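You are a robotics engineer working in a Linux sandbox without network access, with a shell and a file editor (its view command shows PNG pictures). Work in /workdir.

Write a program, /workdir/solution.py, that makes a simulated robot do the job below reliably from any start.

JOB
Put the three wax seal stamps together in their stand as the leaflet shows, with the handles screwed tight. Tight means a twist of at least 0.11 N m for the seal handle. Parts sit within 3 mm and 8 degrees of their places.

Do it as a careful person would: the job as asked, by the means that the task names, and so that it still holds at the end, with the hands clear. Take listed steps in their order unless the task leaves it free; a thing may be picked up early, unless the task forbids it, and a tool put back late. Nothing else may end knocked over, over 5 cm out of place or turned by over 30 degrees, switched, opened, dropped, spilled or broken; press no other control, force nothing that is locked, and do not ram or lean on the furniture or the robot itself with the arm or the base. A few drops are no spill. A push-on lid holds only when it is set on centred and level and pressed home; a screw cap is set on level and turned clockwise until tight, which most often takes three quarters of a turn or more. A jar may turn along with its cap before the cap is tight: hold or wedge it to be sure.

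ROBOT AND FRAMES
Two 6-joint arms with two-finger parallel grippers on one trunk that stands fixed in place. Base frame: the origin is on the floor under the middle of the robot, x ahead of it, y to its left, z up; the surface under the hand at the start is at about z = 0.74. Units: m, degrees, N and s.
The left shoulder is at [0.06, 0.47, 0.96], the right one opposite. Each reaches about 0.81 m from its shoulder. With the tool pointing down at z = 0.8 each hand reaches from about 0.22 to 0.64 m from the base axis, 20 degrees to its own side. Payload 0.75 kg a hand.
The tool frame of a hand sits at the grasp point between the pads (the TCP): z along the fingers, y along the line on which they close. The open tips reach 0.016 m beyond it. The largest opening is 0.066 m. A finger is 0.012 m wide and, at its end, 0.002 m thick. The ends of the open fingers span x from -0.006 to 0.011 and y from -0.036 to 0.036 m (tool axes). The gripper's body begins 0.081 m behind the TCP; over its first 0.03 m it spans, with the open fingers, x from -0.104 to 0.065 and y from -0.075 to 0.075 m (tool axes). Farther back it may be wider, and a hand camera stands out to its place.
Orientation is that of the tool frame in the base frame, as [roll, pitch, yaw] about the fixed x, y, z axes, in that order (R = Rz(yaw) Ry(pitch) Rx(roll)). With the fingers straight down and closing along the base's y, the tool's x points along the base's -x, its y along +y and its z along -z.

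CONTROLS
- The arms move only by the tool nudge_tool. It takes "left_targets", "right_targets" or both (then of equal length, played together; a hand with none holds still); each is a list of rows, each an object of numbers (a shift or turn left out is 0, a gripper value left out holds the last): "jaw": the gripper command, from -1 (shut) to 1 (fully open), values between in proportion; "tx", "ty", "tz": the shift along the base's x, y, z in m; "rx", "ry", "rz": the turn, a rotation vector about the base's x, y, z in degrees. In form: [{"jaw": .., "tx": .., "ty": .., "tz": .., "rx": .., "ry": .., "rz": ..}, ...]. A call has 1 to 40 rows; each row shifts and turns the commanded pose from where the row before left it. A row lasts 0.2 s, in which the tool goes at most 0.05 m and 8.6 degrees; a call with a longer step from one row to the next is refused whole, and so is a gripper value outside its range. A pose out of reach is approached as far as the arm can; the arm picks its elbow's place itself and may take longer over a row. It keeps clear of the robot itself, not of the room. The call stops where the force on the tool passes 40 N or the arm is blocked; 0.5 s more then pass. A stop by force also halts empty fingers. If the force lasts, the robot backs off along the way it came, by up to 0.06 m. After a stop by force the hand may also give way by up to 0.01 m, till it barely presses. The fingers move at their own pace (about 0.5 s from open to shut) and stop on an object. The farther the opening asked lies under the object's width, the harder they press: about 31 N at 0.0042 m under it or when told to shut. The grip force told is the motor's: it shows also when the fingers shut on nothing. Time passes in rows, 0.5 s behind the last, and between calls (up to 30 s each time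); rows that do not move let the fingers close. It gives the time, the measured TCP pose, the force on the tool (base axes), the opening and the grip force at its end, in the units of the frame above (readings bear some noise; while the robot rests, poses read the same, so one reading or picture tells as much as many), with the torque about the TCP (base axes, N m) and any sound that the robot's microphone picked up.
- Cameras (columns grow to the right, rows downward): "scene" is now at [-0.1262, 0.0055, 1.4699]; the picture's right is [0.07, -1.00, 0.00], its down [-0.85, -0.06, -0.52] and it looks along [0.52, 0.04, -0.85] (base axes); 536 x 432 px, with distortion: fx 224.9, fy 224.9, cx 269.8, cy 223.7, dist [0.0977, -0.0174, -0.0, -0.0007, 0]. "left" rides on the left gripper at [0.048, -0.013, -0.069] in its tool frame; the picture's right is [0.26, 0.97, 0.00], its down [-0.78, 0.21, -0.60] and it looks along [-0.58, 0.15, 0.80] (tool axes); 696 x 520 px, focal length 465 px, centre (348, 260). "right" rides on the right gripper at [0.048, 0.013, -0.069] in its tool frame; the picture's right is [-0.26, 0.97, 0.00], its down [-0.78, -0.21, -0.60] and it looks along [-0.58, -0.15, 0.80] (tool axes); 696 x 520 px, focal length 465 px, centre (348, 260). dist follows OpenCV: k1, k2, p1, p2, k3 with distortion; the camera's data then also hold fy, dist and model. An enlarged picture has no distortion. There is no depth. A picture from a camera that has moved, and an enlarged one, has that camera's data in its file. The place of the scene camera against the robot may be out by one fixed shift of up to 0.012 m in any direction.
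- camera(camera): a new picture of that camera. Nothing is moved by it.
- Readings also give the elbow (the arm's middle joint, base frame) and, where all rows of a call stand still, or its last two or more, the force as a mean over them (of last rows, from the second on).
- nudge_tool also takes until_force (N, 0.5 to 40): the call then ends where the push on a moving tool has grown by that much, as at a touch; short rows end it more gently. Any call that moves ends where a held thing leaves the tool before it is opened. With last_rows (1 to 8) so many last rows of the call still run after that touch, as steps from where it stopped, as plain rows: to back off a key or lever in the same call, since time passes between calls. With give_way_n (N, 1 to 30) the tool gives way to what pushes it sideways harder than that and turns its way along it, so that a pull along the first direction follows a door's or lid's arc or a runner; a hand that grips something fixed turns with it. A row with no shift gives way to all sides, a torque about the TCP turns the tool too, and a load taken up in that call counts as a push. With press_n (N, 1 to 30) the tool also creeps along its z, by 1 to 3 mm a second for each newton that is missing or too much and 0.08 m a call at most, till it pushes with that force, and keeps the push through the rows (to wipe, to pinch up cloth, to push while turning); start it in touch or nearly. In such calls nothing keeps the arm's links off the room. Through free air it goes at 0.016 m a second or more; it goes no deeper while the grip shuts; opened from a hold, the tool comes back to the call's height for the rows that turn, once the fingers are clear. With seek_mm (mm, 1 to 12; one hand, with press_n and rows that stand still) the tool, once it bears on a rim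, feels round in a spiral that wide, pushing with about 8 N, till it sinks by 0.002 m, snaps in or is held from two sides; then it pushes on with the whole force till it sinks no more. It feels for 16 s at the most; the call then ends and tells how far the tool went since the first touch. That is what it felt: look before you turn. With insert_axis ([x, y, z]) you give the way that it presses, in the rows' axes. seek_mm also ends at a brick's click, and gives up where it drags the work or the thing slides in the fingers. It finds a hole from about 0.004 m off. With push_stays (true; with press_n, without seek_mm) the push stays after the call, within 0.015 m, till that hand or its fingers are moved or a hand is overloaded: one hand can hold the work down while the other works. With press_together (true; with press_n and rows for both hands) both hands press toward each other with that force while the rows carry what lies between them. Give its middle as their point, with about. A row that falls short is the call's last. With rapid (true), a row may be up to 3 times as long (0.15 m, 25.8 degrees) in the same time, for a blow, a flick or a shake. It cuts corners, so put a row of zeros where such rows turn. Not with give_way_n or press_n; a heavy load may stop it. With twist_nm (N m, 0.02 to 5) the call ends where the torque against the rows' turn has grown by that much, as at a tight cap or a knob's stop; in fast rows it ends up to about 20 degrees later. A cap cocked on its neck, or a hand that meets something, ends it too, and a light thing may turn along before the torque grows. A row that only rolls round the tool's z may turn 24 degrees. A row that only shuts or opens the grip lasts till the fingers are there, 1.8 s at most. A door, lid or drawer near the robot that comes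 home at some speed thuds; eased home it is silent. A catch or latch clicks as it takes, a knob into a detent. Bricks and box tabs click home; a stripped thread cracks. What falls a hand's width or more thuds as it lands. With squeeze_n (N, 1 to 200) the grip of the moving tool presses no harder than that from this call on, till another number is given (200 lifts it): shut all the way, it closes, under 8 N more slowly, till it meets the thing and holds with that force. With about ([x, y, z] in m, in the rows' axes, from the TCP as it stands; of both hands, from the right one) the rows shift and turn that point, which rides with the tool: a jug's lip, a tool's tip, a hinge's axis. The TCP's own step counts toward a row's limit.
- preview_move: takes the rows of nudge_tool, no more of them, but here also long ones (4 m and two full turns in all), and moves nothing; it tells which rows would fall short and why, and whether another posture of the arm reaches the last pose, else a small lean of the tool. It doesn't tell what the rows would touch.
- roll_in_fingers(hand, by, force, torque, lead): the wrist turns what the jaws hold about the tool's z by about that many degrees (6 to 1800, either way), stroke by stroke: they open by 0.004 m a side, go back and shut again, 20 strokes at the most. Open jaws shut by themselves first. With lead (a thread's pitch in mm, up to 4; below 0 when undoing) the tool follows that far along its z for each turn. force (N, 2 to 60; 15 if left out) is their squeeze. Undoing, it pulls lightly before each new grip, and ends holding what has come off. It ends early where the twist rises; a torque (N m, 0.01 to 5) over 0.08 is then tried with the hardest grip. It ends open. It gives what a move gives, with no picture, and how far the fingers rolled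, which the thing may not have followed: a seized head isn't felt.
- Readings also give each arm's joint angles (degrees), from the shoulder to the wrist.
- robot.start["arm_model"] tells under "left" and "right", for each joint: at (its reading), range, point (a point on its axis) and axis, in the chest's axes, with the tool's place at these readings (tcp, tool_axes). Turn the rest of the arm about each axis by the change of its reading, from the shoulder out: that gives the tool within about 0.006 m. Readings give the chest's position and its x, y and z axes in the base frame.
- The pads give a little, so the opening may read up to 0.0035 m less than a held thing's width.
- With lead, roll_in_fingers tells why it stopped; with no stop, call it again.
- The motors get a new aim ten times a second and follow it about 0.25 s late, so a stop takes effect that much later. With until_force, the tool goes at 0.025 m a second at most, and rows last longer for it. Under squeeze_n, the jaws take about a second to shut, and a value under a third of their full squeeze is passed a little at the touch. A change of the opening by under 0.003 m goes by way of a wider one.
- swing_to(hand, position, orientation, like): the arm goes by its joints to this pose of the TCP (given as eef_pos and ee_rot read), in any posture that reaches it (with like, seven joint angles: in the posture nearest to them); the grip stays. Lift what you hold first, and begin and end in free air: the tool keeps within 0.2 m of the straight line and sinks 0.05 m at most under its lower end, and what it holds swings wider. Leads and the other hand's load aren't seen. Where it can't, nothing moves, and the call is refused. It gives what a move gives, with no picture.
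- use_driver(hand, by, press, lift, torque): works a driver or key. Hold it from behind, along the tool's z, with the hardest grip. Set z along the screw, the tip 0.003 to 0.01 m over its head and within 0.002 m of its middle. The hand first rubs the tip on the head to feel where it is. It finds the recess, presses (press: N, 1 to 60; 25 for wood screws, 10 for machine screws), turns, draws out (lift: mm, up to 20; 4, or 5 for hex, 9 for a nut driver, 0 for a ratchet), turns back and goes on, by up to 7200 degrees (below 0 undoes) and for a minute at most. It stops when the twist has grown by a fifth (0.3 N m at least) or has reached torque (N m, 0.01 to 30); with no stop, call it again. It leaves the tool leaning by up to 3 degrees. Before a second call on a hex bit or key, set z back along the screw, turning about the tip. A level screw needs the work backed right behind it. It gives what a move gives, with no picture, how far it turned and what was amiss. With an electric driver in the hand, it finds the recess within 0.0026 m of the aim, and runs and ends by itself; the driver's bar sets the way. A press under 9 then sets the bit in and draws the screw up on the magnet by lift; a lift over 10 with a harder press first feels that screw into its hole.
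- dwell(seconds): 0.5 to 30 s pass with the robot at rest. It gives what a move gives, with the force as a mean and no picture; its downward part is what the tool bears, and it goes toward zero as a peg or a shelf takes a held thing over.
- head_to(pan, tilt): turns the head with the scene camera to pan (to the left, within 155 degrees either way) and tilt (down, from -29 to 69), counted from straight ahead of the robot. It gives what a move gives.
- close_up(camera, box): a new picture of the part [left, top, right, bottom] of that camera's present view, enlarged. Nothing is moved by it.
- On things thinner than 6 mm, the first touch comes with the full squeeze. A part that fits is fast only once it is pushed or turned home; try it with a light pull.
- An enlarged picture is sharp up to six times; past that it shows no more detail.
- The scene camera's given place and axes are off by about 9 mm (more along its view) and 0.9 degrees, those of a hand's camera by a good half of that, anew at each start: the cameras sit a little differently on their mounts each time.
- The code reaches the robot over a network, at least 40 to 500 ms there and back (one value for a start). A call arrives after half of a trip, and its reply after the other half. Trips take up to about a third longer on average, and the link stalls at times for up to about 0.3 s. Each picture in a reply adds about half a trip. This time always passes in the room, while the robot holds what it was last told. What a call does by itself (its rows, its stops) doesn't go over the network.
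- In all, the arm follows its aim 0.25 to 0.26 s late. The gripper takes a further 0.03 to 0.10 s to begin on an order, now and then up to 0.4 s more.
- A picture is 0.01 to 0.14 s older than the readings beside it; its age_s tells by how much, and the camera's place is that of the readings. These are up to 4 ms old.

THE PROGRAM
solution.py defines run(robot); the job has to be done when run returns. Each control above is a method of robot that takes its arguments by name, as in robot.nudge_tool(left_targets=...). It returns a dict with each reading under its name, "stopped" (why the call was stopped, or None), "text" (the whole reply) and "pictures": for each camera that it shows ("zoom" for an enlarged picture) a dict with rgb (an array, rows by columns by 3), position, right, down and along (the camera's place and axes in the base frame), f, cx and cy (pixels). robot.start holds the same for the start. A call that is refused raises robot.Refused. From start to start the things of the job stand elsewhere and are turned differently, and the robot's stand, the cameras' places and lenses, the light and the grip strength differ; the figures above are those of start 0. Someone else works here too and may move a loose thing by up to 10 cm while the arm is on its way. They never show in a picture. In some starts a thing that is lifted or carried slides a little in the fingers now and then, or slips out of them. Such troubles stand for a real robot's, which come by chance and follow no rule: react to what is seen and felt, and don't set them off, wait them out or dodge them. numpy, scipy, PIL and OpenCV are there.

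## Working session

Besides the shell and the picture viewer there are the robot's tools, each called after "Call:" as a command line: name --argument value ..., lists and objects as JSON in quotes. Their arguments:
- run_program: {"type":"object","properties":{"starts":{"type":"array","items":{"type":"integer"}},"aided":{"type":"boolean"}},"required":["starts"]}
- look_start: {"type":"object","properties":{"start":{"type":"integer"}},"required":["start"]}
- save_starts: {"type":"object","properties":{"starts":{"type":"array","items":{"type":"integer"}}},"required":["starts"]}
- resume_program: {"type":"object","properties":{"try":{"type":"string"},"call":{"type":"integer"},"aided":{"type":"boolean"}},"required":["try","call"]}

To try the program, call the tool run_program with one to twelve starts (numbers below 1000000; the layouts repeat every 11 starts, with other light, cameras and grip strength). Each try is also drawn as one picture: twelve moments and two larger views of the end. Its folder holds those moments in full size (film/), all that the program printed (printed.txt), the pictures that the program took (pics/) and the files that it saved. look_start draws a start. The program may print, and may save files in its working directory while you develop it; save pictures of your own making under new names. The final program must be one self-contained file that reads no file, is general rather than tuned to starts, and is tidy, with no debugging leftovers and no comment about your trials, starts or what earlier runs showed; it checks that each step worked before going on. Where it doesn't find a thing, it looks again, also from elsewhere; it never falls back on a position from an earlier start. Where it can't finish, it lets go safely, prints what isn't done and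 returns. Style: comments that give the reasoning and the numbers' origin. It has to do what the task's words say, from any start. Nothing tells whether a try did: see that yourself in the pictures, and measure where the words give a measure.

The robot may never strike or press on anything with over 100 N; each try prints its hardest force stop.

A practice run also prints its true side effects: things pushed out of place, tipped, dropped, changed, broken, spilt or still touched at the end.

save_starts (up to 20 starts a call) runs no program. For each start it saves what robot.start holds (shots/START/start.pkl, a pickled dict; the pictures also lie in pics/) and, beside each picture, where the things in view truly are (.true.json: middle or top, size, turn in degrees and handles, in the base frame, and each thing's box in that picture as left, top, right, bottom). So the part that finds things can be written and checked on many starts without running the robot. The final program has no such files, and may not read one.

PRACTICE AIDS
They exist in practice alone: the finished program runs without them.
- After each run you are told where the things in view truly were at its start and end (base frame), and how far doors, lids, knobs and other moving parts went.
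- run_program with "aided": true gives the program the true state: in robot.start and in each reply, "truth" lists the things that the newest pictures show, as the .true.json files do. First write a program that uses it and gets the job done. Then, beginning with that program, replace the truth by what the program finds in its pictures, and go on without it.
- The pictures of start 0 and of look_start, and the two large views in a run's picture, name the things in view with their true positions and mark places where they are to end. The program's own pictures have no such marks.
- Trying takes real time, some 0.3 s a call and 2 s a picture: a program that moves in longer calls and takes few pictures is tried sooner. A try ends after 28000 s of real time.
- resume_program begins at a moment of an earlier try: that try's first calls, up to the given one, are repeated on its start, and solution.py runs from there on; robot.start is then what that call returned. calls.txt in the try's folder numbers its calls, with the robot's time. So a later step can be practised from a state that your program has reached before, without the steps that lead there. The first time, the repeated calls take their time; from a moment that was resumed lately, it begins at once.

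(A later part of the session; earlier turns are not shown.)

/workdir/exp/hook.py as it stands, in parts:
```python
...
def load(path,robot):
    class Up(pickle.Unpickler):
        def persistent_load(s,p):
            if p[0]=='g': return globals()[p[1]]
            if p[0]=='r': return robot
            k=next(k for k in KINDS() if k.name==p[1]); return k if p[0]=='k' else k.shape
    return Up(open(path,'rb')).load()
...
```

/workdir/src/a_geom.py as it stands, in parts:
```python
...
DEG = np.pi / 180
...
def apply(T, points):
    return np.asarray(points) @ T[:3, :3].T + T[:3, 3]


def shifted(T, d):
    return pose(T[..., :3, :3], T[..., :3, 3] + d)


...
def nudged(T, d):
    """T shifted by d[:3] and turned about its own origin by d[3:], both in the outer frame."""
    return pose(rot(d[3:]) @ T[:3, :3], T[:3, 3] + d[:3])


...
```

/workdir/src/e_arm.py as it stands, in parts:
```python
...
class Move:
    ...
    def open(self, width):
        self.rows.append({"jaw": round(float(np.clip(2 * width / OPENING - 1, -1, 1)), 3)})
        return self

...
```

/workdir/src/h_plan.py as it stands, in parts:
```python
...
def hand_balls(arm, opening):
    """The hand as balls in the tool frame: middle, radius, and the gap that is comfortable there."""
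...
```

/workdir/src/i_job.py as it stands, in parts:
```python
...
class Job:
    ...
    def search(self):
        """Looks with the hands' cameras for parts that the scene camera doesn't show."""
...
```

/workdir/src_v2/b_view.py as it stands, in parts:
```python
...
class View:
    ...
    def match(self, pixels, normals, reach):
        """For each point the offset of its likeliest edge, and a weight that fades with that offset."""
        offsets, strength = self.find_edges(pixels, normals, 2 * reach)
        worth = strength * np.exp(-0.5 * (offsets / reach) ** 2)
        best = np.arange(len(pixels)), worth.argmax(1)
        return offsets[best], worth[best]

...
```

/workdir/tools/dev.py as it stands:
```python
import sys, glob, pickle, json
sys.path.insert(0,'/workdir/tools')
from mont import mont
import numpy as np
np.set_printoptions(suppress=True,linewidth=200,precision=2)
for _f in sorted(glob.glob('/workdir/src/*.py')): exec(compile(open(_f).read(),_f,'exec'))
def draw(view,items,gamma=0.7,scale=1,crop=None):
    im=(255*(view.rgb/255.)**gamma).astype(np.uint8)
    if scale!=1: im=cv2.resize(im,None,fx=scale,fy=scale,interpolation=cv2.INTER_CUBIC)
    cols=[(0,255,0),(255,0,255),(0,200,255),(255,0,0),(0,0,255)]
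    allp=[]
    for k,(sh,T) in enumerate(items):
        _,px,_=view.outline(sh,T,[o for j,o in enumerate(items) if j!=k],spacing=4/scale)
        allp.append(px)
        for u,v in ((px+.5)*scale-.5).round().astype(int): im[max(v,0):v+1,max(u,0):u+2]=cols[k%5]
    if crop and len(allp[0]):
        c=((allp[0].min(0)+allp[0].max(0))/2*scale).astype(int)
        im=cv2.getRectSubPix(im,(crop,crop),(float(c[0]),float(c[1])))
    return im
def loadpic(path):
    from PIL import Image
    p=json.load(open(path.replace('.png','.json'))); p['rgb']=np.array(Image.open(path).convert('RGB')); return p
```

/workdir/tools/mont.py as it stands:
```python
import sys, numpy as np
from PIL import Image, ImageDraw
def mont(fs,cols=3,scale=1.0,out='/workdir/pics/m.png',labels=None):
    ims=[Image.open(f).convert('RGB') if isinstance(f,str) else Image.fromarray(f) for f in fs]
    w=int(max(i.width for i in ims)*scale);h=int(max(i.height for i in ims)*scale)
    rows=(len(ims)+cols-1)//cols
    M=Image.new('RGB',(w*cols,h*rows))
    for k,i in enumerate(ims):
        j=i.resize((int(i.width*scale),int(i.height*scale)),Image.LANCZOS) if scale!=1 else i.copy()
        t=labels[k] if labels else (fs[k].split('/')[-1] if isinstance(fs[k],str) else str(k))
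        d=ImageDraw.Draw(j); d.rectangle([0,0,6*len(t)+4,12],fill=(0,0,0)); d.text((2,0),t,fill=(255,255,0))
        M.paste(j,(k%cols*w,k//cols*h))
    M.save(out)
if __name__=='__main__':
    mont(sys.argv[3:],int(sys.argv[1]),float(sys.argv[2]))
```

```bash
cd /workdir && python3 - <<'E'
import pickle,collections,re
import numpy as np
np.set_printoptions(suppress=True,linewidth=220,precision=3)
for s in (1,2,6,9):
    L=pickle.load(open('/workdir/runs/020_start%d/log.pkl'%s,'rb')); n=0
    for i,x in enumerate(L):
        t=x[2]['text']
        ls=[l for l in t.split('\n') if 'reach' in l or 'leant' in l or 'short' in l]
        if ls:
            n+=1
            if n<5 or 'leant' in t: print(s,i+1,x[0],list(x[1]),[l[:330] for l in ls],x[2]['right_eef_pos'],x[2]['right_elbow'],x[2]['right_joint angles'],[k for k in x[2] if not re.match('(left|right|chest|head)[_ ](eef|ee_|wrist|mean|torq|grip|joint|elbow|pos|axes|pan)',k)])
    print(s,n)
E
```

```text
1 129 nudge_tool ['left_targets'] ["left hand out of reach, approached as far as the arm can: row 2 (row 2: the arm would meet the robot's body; short by 0.004 m and 0.0 degrees)"] [0.3031, -0.4173, 0.9805] [0.0162, -0.4792, 1.2629] [11.3, -19.7, 0.0, 125.6, 1.3, 72.6, 13.5] ['stopped', 'text', 'time', 'left hand out of reach, approached as far as the arm can', 'truth', 'pictures']
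1 130 nudge_tool ['left_targets'] ["left hand out of reach, approached as far as the arm can: row 7 (row 7: the arm would meet the robot's body; short by 0.003 m and 0.0 degrees)"] [0.303, -0.4173, 0.9805] [0.0162, -0.4792, 1.2629] [11.3, -19.7, 0.0, 125.6, 1.3, 72.6, 13.5] ['stopped', 'text', 'time', 'left hand out of reach, approached as far as the arm can', 'truth', 'pictures']
1 368 nudge_tool ['left_targets'] ["left hand out of reach, approached as far as the arm can: row 7 (row 7: the arm would meet the robot's body; short by 0.007 m and 0.0 degrees)"] [0.3036, -0.4181, 0.9823] [0.0159, -0.479, 1.263] [10.9, -19.7, 0.0, 125.3, 1.4, 72.9, 13.1] ['stopped', 'text', 'time', 'left hand out of reach, approached as far as the arm can', 'truth', 'pictures']
1 3
2 516 nudge_tool ['right_targets'] ["right hand out of reach, approached as far as the arm can: row 34 (row 34: the arm would meet the robot's body; short by 0.012 m and 0.0 degrees)"] [0.3331, -0.0674, 0.807] [0.1389, -0.2759, 1.183] [67.8, 32.0, 0.0, 102.8, -51.9, 39.8, -75.4] ['stopped', 'text', 'time', 'right hand out of reach, approached as far as the arm can', 'truth', 'pictures']
2 518 nudge_tool ['right_targets'] ["right hand out of reach, approached as far as the arm can: row 3 (row 3: the arm would meet the robot's body; short by 0.005 m and 0.0 degrees)"] [0.3346, -0.0691, 0.8036] [0.1409, -0.275, 1.181] [67.6, 32.5, 0.0, 102.9, -52.6, 39.4, -74.1] ['stopped', 'text', 'time', 'right hand out of reach, approached as far as the arm can', 'truth', 'pictures']
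2 543 nudge_tool ['left_targets'] ["left hand out of reach, approached as far as the arm can: row 35 (row 35: the arm would meet the robot's body; short by 0.018 m and 0.0 degrees)"] [0.2775, -0.4225, 1.022] [-0.0152, -0.4841, 1.2561] [10.6, -25.6, 0.0, 122.2, 1.9, 83.3, 13.4] ['stopped', 'text', 'time', 'left hand out of reach, approached as far as the arm can', 'truth', 'pictures']
2 870 nudge_tool ['right_targets'] ['the right upper arm leant on something, up to 43 N'] [0.1645, -0.3419, 1.0034] [-0.022, -0.5641, 1.2391] [48.8, -35.3, 0.0, 132.2, 1.7, 85.3, 14.7] ['stopped', 'text', 'time', 'the right upper arm leant on something, up to 43 N', 'hardest press of base, trunk or arm so far', 'stops so far', 'stopped in row 6 (right hand)', 'truth', 'pictures']
2 871 nudge_tool ['right_targets'] ['the right upper arm leant on something, up to 24 N'] [0.1647, -0.342, 1.0029] [-0.022, -0.5641, 1.2391] [48.8, -35.2, 0.0, 132.3, 1.7, 85.2, 14.7] ['stopped', 'text', 'time', 'the right upper arm leant on something, up to 24 N', 'hardest press of base, trunk or arm so far', 'stops so far', 'truth', 'pictures']
2 872 nudge_tool ['right_targets'] ['the right upper arm leant on something, up to 16 N'] [0.1686, -0.3396, 1.0494] [-0.0221, -0.5629, 1.2401] [48.6, -35.2, 0.0, 123.4, 1.4, 93.6, 14.5] ['stopped', 'text', 'time', 'the right upper arm leant on something, up to 16 N', 'hardest press of base, trunk or arm so far', 'stops so far', 'truth', 'pictures']
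2 6
6 0
9 0
```

```bash
cd /workdir && cat tools/aim.py tools/lg.sh; python3 tools/aim.py 020_start2 512 522 r | cut -c1-220; python3 tools/aim.py 020_start2 540 546 l | cut -c1-220;  python3 tools/aim.py 020_start2 866 874 r | cut -c1-220; tools/lg.sh 020_start2 860 875 | cut -c1-200 | tail -12
```

```text
import sys; sys.path.insert(0,'/workdir/tools')
from dev import *
np.set_printoptions(suppress=True,precision=2,linewidth=200)
L=pickle.load(open('/workdir/runs/%s/log.pkl'%sys.argv[1],'rb'))
st=pickle.load(open('/workdir/runs/%s/start.pkl'%sys.argv[1],'rb'))
for i in range(int(sys.argv[2]),int(sys.argv[3])+1):
    n,k,r,t,a=L[i-1]
    if n!='nudge_tool': continue
    s='left' if 'left_targets' in k else 'right'; rows=k[s+'_targets']; j=int(s=='right')
    if len(sys.argv)>4 and s[0]!=sys.argv[4]: continue
    sh=np.round(st['chest position'],3)+st['arm_model'][s]['point'][1]
    aim,err,q=a[j]; qa=inverse(sh,aim)
    print(i,s[0],len(rows),'q',(q/DEG).round(1),'aim-q',((qa-q)/DEG).round(2),'F',np.array(r[s+'_wrist_force']).round(0).astype(int),[l for l in r['text'].split('\n') if 'short' in l or 'reach' in l][:1] or '')
#!/bin/bash
# tools/lg.sh RUN FROM TO : compact log by call number
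awk -v a=${2:-0} -v b=${3:-99999} '{n=substr($1,2)+0; if (n>=a && n<=b) print}' /workdir/runs/$1/dbg.txt | grep -v -E 'take_post|next_move ->|transfer ->|search|release ->|insert ->|pick ->' | sed -E 's/ cpu [0-9.]+$//; s/ +/ /g; s/ [0-9.]+s( |$)/ /; s/ tilt 0\/0//; s/see True //; s/sup /s/; s/hexagonal/hex/; s/ \]/]/g; s/\[ /[/g; s/-0\. /0 /g; s/\. / /g' 
515 r 1 q [ 11.1 -19.9 125.8   1.2  74.2  14. ] aim-q [ 0.11 -0.98 -0.32  0.05  0.06  0.18] F [ 4 -1 -2] 
516 r 36 q [ 67.7  32.  102.8 -51.7  39.8 -75.5] aim-q [-0.    0.83  0.99 -2.1  -1.88  2.44] F [0 2 4] ["right hand out of reach, approached as far as the arm can: row 34 (row 34: the arm would meet the robot's body; sho
518 r 10 q [ 67.5  32.4 103.  -52.5  39.4 -74.2] aim-q [-2.68  7.16 -3.81 -5.13 -4.28  4.04] F [-5 -8  9] ["right hand out of reach, approached as far as the arm can: row 3 (row 3: the arm would meet the robot's body; sh
520 r 15 q [ 67.5  32.3 103.2 -52.5  39.5 -74.4] aim-q [-2.68  7.24 -3.94 -5.17 -4.38  4.27] F [-4 -8  8] 
521 r 15 q [ 67.6  32.3 103.1 -52.4  39.7 -74.6] aim-q [-2.72  7.22 -3.89 -5.27 -4.56  4.41] F [-6 -9  8] 
522 r 1 q [ 67.4  32.7 102.9 -52.6  39.2 -74.4] aim-q [-2.54  6.83 -3.63 -5.12 -4.08  4.21] F [-1 -2  3] 
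542 l 1 q [-13.6 -19.7 125.4   4.6  74.1 -12.1] aim-q [-0.02 -1.52  0.18  0.14 -0.03 -0.25] F [ 5 -2  2] 
543 l 37 q [-75.5  53.8  58.4  43.6  61.1  89.5] aim-q [-0.08  1.34  0.1   0.08 -1.51 -1.12] F [ 0 -1  4] ["left hand out of reach, approached as far as the arm can: row 35 (row 35: the arm would meet the robot's body; s
545 l 11 q [-73.1  58.9  54.6  44.2  58.2  90.6] aim-q [ 0.05  1.36 -1.16  0.09 -1.18 -0.74] F [-7 21  5] 
867 r 15 q [ 46.9 -31.4 140.1   1.5  71.2  11.9] aim-q [ -2.48   8.81   2.81  -0.61 -11.74  -1.99] F [-1  1  7] 
869 r 1 q [ 46.9 -31.4 140.2   1.5  71.1  11.9] aim-q [ -2.49   8.84   2.69  -0.61 -11.65  -1.99] F [-1  0  5] 
870 r 8 q [ 48.8 -35.4 132.4   1.6  85.3  14.7] aim-q [-2.05  0.51 -0.21 -0.54 -4.22 -2.83] F [7 1 5] 
871 r 1 q [ 48.7 -35.3 132.4   1.6  85.2  14.7] aim-q [ 0.08 -0.02 -0.08 -0.    0.11 -0.02] F [1 1 0] 
872 r 7 q [ 48.6 -35.3 123.5   1.4  93.5  14.6] aim-q [-0.05 -0.03 -0.37 -0.11  0.43  0.09] F [-3 -2 -6] 
873 r 13 q [ 11.7 -20.2 125.4   0.9  73.8  14.7] aim-q [-0.42  0.6  -0.01 -0.07 -0.03 -0.3 ] F [0 1 6] 
[862 1360s] #372 r stand s0.67 n 220 sur 0.5 d [-0.5 -0.8 -1.1 -0.1 0.1 -0.] 
[865 1370s] #373 l stand s0.68 n 180 sur 1.6 d [-1.1 -0.8 -0.5 -0.1 0.1 -0.] 
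[868 1378s] #374 r stand s0.65 n 191 sur 0.1 d [0.4 -0.2 0.1 0 0 -0.1] 
[868 1378s] recover -> None 
[868 1378s] next_move RAISED no square die is in sight
[868 1378s] recover
[870 1382s] STOP stopped in row 6 (right hand): the arm was blocked (upper arm on something outside); the commanded pose is now the measured one
[870 1382s] recover RAISED stopped in row 6 (right hand): the arm was blocked (upper arm on something outside); the commanded pose is now the measured one
[870 1382s] recover
[874 1390s] survey
```

```bash
cd /workdir && cat > tools/body.py <<'E'
exec(open('tools/dev.py').read())
import re
np.set_printoptions(suppress=True,linewidth=220,precision=3)
class A: pass
def show(tag,T,sign,w=.03):
    a=A(); a.sign=sign; b=hand_balls(a,w); p=apply(T,b[:,:3]); r=b[:,3]
    print(tag,'tcp',T[:3,3],'z',T[:3,2])
    for top in(.79,.81,.83,.85,.9,1.):
        m=p[:,2]-r<top
        if m.any():
            dx=np.sqrt(np.maximum(r**2-np.maximum(p[:,2]-top,0)**2,0)); print('   <%.2f x %.3f'%(top,(p[m,0]-dx[m]).min()),end='')
    print()
for s in (1,2):
    L=pickle.load(open('/workdir/runs/020_start%d/log.pkl'%s,'rb'))
    for i,x in enumerate(L):
        m=re.search(r'(left|right) hand out of reach.*row (\d+) \(.*short by ([\d.]+)',x[2]['text'])
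        if m:
            j=int(m[1]=='right'); T=x[4][j][0]; rows=x[1][m[1]+'_targets']
            for r in rows[int(m[2]):][::-1]:
                d=np.array([r.get(k,0) for k in('tx','ty','tz','rx','ry','rz')]); T=nudged(T,-np.r_[d[:3],d[3:]*DEG])
            show('%d %d %s short %s'%(s,i+1,m[1],m[3]),T,1-2*j,x[2][m[1]+'_gripper_width'])
out,prev=pickle.load(open('runs/021_start1/out.pkl','rb'))
for n,T,t in prev:
    m=re.search(r'\(row (\d+): the arm would meet.*short by ([\d.]+)',t)
    if m: show('prev short '+m[2],shifted(T,[-.007*(int(m[1])-2),0,0]),1,.066)
E
python3 tools/body.py
```

```text
1 129 left short 0.004 tcp [ 0.268 -0.13   0.779] z [ 0.399 -0.467 -0.789]
   <0.79 x 0.234   <0.81 x 0.183   <0.83 x 0.183   <0.85 x 0.161   <0.90 x 0.154   <1.00 x 0.138
1 130 left short 0.003 tcp [ 0.267 -0.129  0.768] z [ 0.399 -0.461 -0.793]
   <0.79 x 0.185   <0.81 x 0.183   <0.83 x 0.162   <0.85 x 0.160   <0.90 x 0.145   <1.00 x 0.138
1 368 left short 0.007 tcp [ 0.258 -0.115  0.782] z [ 0.426 -0.401 -0.811]
   <0.79 x 0.223   <0.81 x 0.169   <0.83 x 0.168   <0.85 x 0.153   <0.90 x 0.149   <1.00 x 0.123
2 516 right short 0.012 tcp [ 0.331 -0.068  0.797] z [ 0.565  0.07  -0.822]
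   <0.79 x 0.330   <0.81 x 0.302   <0.83 x 0.170   <0.85 x 0.167   <0.90 x 0.167   <1.00 x 0.167
2 518 right short 0.005 tcp [ 0.336 -0.069  0.789] z [ 0.565  0.061 -0.823]
   <0.79 x 0.325   <0.81 x 0.185   <0.83 x 0.172   <0.85 x 0.171   <0.90 x 0.171   <1.00 x 0.171
2 543 left short 0.018 tcp [ 0.324 -0.079  0.807] z [ 0.63  -0.058 -0.774]
   <0.81 x 0.304   <0.83 x 0.159   <0.85 x 0.156   <0.90 x 0.156   <1.00 x 0.148
prev short 0.008 tcp [0.225 0.    0.765] z [ 0.  0. -1.]
   <0.79 x 0.211   <0.81 x 0.206   <0.83 x 0.202   <0.85 x 0.158   <0.90 x 0.158   <1.00 x 0.158
prev short 0.005 tcp [0.267 0.    0.765] z [ 0.423  0.    -0.906]
   <0.79 x 0.242   <0.81 x 0.172   <0.83 x 0.172   <0.85 x 0.172   <0.90 x 0.158   <1.00 x 0.132
prev short 0.009 tcp [0.274 0.    0.775] z [ 0.707  0.    -0.707]
   <0.79 x 0.168   <0.81 x 0.168   <0.83 x 0.164   <0.85 x 0.148   <0.90 x 0.085   <1.00 x 0.083
prev short 0.008 tcp [ 0.267 -0.12   0.775] z [ 0.416 -0.416 -0.809]
   <0.79 x 0.209   <0.81 x 0.180   <0.83 x 0.167   <0.85 x 0.160   <0.90 x 0.150   <1.00 x 0.134
prev short 0.007 tcp [0.246 0.    0.765] z [ 0.    -0.5   -0.866]
   <0.79 x 0.187   <0.81 x 0.177   <0.83 x 0.172   <0.85 x 0.168   <0.90 x 0.168   <1.00 x 0.168
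prev short 0.007 tcp [0.246 0.15  0.765] z [ 0.     0.5   -0.866]
   <0.79 x 0.187   <0.81 x 0.177   <0.83 x 0.172   <0.85 x 0.168   <0.90 x 0.168   <1.00 x 0.168
prev short 0.007 tcp [0.218 0.2   0.8  ] z [ 0.423  0.    -0.906]
   <0.79 x 0.214   <0.81 x 0.200   <0.83 x 0.185   <0.85 x 0.123   <0.90 x 0.123   <1.00 x 0.083
prev short 0.005 tcp [0.267 0.4   0.765] z [ 0.423  0.    -0.906]
   <0.79 x 0.242   <0.81 x 0.172   <0.83 x 0.172   <0.85 x 0.172   <0.90 x 0.158   <1.00 x 0.132
prev short 0.008 tcp [0.225 0.4   0.765] z [ 0.  0. -1.]
   <0.79 x 0.211   <0.81 x 0.206   <0.83 x 0.202   <0.85 x 0.158   <0.90 x 0.158   <1.00 x 0.158
```

View /workdir/runs/020_start6/film.png

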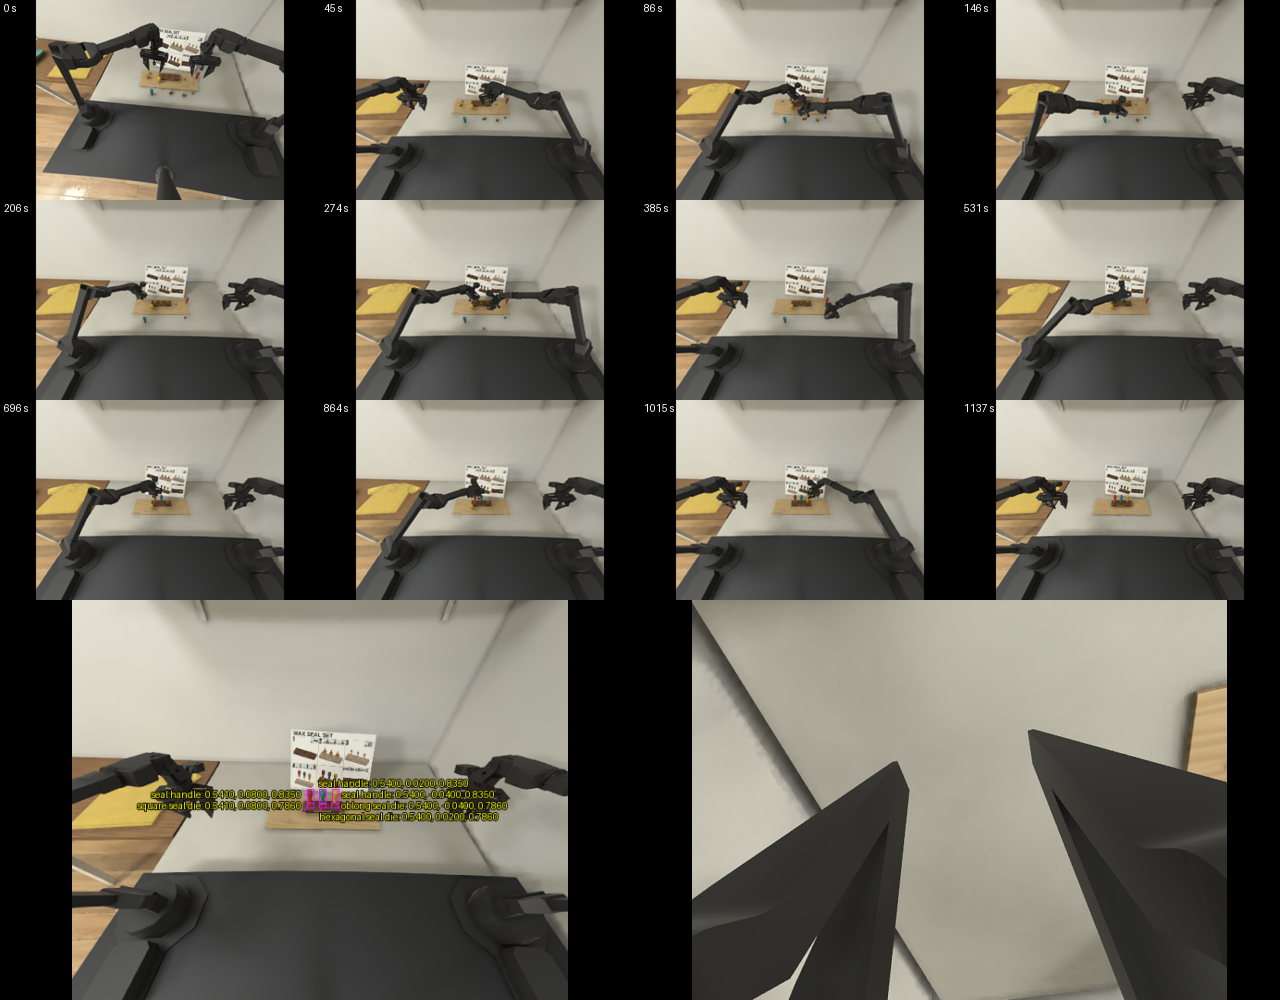

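```bash
cd /workdir && grep -E "stroke|screw|handle sup" runs/020_start6/dbg.txt | sed -E 's/ +/ /g; s/\(\[//; s/ sur [0-9.]+//' | awk '/screw seat/{print; next} /stroke/{printf "%s %s z%s y%s | ", $4,$5,$(NF-1),$NF; next} /handle/{print "\n   ",$0}' | cut -c1-330 | tail -62; cat tools/replay.py tools/case.py
```

```text
    [310 672s] see True #183 r red handle sup 0.75 n 154 d [-0.3 0.8 0.5 0. 0.1 -1.2] 0.1s err [-7.8 2.5 1.4] tilt 0/0 yaw 6/25.0

    [314 685s] see True #184 l red handle sup 0.78 n 141 d [ 1.6 -0. 0.3 0.1 -0.2 -0.1] 0.2s err [-6.6 2.4 1.6] tilt 0/0 yaw 6/25.0

    [316 688s] see True #185 l red handle sup 0.76 n 205 d [ 0.5 -0.1 0.2 0. -0.1 0.3] 0.2s err [-6.3 2.3 1.6] tilt 0/0 yaw 7/25.0

    [320 696s] see True #186 l red handle sup 0.67 n 192 d [ 0.7 0.4 0.4 0.7 -0.4 -0.3] 0.2s err [-7.4 3.1 2.3] tilt 1/1 yaw 54/73.0

    [324 704s] see True #193 l red handle sup 0.66 n 195 d [ 0.1 -0. -0. -0. -0.1 -0.6] 0.3s err [-7.8 2.6 2.3] tilt 0/0 yaw 54/73.0

    [325 704s] see True #197 r red handle sup 0.62 n 230 d [ 0.6 0.2 -1.3 0. -0. -0.7] 0.2s err [-7.4 2.6 2.1] tilt 0/0 yaw 53/73.0

    [331 713s] see True #201 r red handle sup 0.60 n 222 d [-0. -0.1 0.1 0. 0.1 0.4] 0.0s err [-7.5 2.6 1. ] tilt 0/1 yaw 54/74.0

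    [336 725s] see True #205 l red handle sup 0.61 n 141 d [-0.4 0.2 -0.2 1. -0.1 0.1] 0.2s err [-8.5 1.3 1.5] tilt 1/0 yaw 54/-9.0
[336 725s] screw seat red handle

    [339 733s] see True #209 l red handle sup 0.67 n 147 d [ 0.1 0.4 0.6 -0.7 0. 0.5] 0.1s err [-8.5 2. 2.2] tilt 0/0 yaw 55/-9.0

    [339 733s] see None #211 l yellow handle sup 0.00 n 0 d [0. 0. 0. 0. 0. 0.] 0.0s 

    [341 736s] see True #215 l red handle sup 0.69 n 208 d [-0. -0.1 -0.1 -0.1 0.1 -0.1] 0.0s err [-8.4 2. 2. ] tilt 0/0 yaw 55/-9.0
82 [] z0.84], y-9.0) | 202 [0.22] z0.839], y-129.0) | 322 [0.19] z0.839], y112.0) | 442 [0.2] z0.838], y-7.0) | 
    [350 776s] see True #219 l red handle sup 0.66 n 201 d [ 0. -0.1 -1.8 -0.1 0.1 -0.1] 0.3s err [-8.3 3. 2.2] tilt 0/0 yaw 55/-127.0
562 [0.19] z0.838], y-127.0) | 682 [0.23] z0.838], y114.0) | 802 [0.17] z0.837], y-5.0) | 922 [0.18] z0.837], y-123.0) | 
    [359 815s] see True #223 l red handle sup 0.67 n 194 d [ 0. 0. -1.7 -0.1 0.1 -0.3] 0.2s err [-8.2 3.1 2.5] tilt 0/0 yaw 54/117.0
1042 [0.2] z0.836], y117.0) | 1162 [0.21] z0.836], y-2.0) | 1282 [0.2] z0.836], y-120.0) | 1403 [0.25] z0.835], y120.0) | 
    [368 854s] see True #227 l red handle sup 0.68 n 191 d [-0.1 -0.1 -1.3 -0. 0.1 -0.3] 0.2s err [-8.3 3. 2.2] tilt 0/0 yaw 54/44.0
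1523 [0.38] z0.835], y44.0) | 1643 [0.38] z0.835], y41.0) | 1763 [0.45] z0.835], y40.0) | 1883 [0.47] z0.835], y39.0) | 
    [377 893s] see True #231 l red handle sup 0.67 n 190 d [ 0. 0.1 -0.1 -0.1 0. -0.3] 0.2s err [-8.1 3.3 2. ] tilt 0/0 yaw 54/38.0
2002 [0.44] z0.835], y38.0) | 
    [379 895s] see True #235 l red handle sup 0.69 n 130 d [-0. -0.1 0.3 0.1 0.2 0.4] 0.1s err [-8. 3.1 2.3] tilt 0/0 yaw 54/38.0

    [383 907s] see True #236 r yellow handle sup 0.64 n 162 d [ 0.4 -0.1 0.9 0.1 -0.1 0.8] 0.1s err [-7.1 2. 1.4] tilt 0/0 yaw -0/-163.0

    [385 911s] see True #238 r yellow handle sup 0.62 n 239 d [-0. -0.1 0.5 0. -0.1 0.1] 0.2s err [-7.3 2.1 1.5] tilt 0/0 yaw 0/-163.0

    [391 922s] see True #239 r yellow handle sup 0.56 n 216 d [-1.4 0.1 1.5 0.9 0.8 -0.6] 0.3s err [-7.4 0.4 1.7] tilt 1/1 yaw 14/-146.0

    [395 931s] see True #246 r yellow handle sup 0.56 n 212 d [ 0. 0.2 0.1 0.5 -0.2 -0.2] 0.4s err [-7.7 0.5 2. ] tilt 0/1 yaw 14/-145.0

    [396 931s] see True #250 l yellow handle sup 0.59 n 226 d [ 0.2 1.5 -1. -0.7 0.4 1. ] 0.2s err [-7.4 1.5 0.9] tilt 1/1 yaw 15/-145.0

    [403 941s] see True #254 l yellow handle sup 0.38 n 227 d [-0. -0.1 0. -0. 0. -0.5] 0.0s err [-6.2 1.8 -0.1] tilt 1/0 yaw 14/-147.0

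    [408 954s] see True #258 r yellow handle sup 0.65 n 164 d [-0.4 0.5 1.1 -0.7 -0.7 -0.1] 0.1s err [-8.3 1.7 1.6] tilt 1/0 yaw 14/131.0
[408 954s] screw seat yellow handle

    [411 962s] see True #262 r yellow handle sup 0.55 n 156 d [-0.1 0.3 0.1 0.3 1.1 0.2] 0.2s err [-7.7 1.7 1.6] tilt 0/0 yaw 14/131.0

    [413 965s] see True #267 r yellow handle sup 0.58 n 230 d [-0.1 0.1 0.2 0.1 0.1 -0.3] 0.2s err [-7.6 1.7 1.7] tilt 0/0 yaw 14/131.0
82 [] z0.84], y131.0) | 195 [0.2] z0.839], y18.0) | 307 [0.25] z0.839], y-95.0) | 420 [0.29] z0.838], y153.0) | 
    [423 1005s] see True #271 r yellow handle sup 0.60 n 229 d [-0.2 -0.2 -1.7 0.2 0. 0.3] 0.4s err [-7.8 1.5 2.1] tilt 0/0 yaw 15/39.0
532 [0.27] z0.838], y39.0) | 645 [0.22] z0.838], y-73.0) | 758 [0.23] z0.837], y174.0) | 870 [0.27] z0.837], y62.0) | 
    [432 1043s] see True #275 r yellow handle sup 0.59 n 227 d [-0.1 0.1 -1.2 0.1 0. 0.2] 0.2s err [-7.9 1.5 1.8] tilt 0/0 yaw 15/-51.0
982 [0.3] z0.837], y-51.0) | 1095 [0.27] z0.836], y-164.0) | 1208 [0.29] z0.836], y84.0) | 1320 [0.3] z0.835], y-28.0) | 
    [441 1081s] see True #279 r yellow handle sup 0.60 n 221 d [-0. 0.1 -1.4 -0. 0. -0.7] 0.3s err [-8. 1.7 2.4] tilt 0/0 yaw 14/-142.0
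1433 [0.29] z0.835], y-142.0) | 1545 [0.45] z0.835], y-176.0) | 1658 [0.44] z0.835], y-177.0) | 1770 [0.5] z0.835], y-177.0) | 
    [450 1119s] see True #283 r yellow handle sup 0.61 n 220 d [-0.1 -0. -0.3 0.2 0. -0.1] 0.3s err [-8. 1.5 2.1] tilt 0/0 yaw 14/-178.0
1883 [0.5] z0.835], y-178.0) | 1995 [0.5] z0.835], y-179.0) | 
    [454 1131s] see True #287 r yellow handle sup 0.53 n 150 d [ 0.1 -0.5 0.9 0. 0.2 0.7] 0.2s err [-7.9 1.2 3. ] tilt 0/0 yaw 15/-179.0
# replays a run with its own solution.py and dumps one case per see(): cases/RUN/NNN.pkl
import sys,os,glob,pickle,importlib.util,numpy as np
from PIL import Image
run=sys.argv[1]; upto=int(sys.argv[2]) if len(sys.argv)>2 else 10**9
d='/workdir/runs/'+run; out='/workdir/cases/'+run; os.makedirs(out,exist_ok=True); os.chdir(out)
L=pickle.load(open(d+'/log.pkl','rb')); files=sorted((f for f in glob.glob(d+'/pics/*.png') if not os.path.basename(f).startswith('000')),key=lambda f:int(os.path.basename(f).split('_')[0]))
s=importlib.util.spec_from_file_location('x',d+'/solution.py'); m=importlib.util.module_from_spec(s); s.loader.exec_module(m)
class R:
    start=pickle.load(open(d+'/start.pkl','rb')); i=0; k=0; last=[]
    class Refused(Exception): pass
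    def __getattr__(s,n):
        def f(**k):
            if s.i>=min(len(L),upto): os._exit(0)
            name,args,r=L[s.i][:3]; s.i+=1
            assert name==n,(s.i,name,n)
            r=dict(r); r['pictures']={c:dict(p) for c,p in r['pictures'].items()}
            for c,p in r['pictures'].items():
                p['rgb']=np.array(Image.open(files[s.k]).convert('RGB')); s.last.append(files[s.k]); s.k+=1
            return r
        return f
robot=R(); see=m.World.see; m.checkpoint=lambda j:None; m.cv2.imwrite=lambda *a:None
shoot=m.World.shoot
def sh(self,arm,*a,**k):
    s=shoot(self,arm,*a,**k); s.file=robot.last[-1]; return s
m.World.shoot=sh
def see_(self,shot,thing,*a,**k):
    if shot.arm:
        j=m.JOB[0]; r=self.link.reading; self.link.reading=m.slim(r)
        m.Pk(open('%04d.pkl'%(m.NP[0]+1),'wb')).dump(dict(job=j,thing=thing,arm=shot.arm,file=shot.file,call=m.NC[0],truth=m.TRUTH.get('now'))); self.link.reading=r
    return see(self,shot,thing,*a,**k)
m.World.see=see_
m.run(robot)
import sys,time,os; sys.path.insert(0,'/workdir/tools')
import dev
from dev import *
U=np.r_[[1e3]*3,[1/DEG]*3]
KINDS=[STAND,BOARD,LEAFLET,COLLAR]+[k for s in STAMPS for k in s[1:]]
_starts={}
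def unpickle(path,run):
    if run not in _starts: _starts[run]=type('R',(),{'start':pickle.load(open(f'/workdir/runs/{run}/start.pkl','rb'))})()
    class Up(pickle.Unpickler):
        def persistent_load(s,p):
            if p[0]=='g': return getattr(dev,p[1])
            if p[0]=='r': return _starts[run]
            k=next(k for k in KINDS if k.name==p[1]); return k if p[0]=='k' else k.shape
    return Up(open(path,'rb')).load()
_view={}
def case(run,n):
    c=unpickle(f'/workdir/cases/{run}/{n:04d}.pkl',run)
    if c['file'] not in _view: _view.clear(); _view[c['file']]=View(loadpic(c['file']))
    view,arm=_view[c['file']],c['arm']; q=inverse(arm.shoulder,view.told@inv(arm.told_mount))
    shot=Shot(view,lambda v:forward(arm.shoulder,q+arm.error(v))@v[arm.name,'mount'],arm)
    return c['job'],c['job'].world,shot,c['thing'],c
def numbers(run): return sorted(int(f[:4]) for f in os.listdir(f'/workdir/cases/{run}') if f[:4].isdigit())
def over(w,shot,thing,Ts,crop=None):
    view=shot.view; im=(255*(view.rgb/255.)**.7).astype(np.uint8)
    for T,col in zip(Ts,((0,255,0),(255,0,255),(0,200,255))):
        for u,v in view.outline(thing.shape,T,w.in_front(shot,thing),spacing=4)[1].round().astype(int): im[v:v+1,u:u+2]=col
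    return im
```

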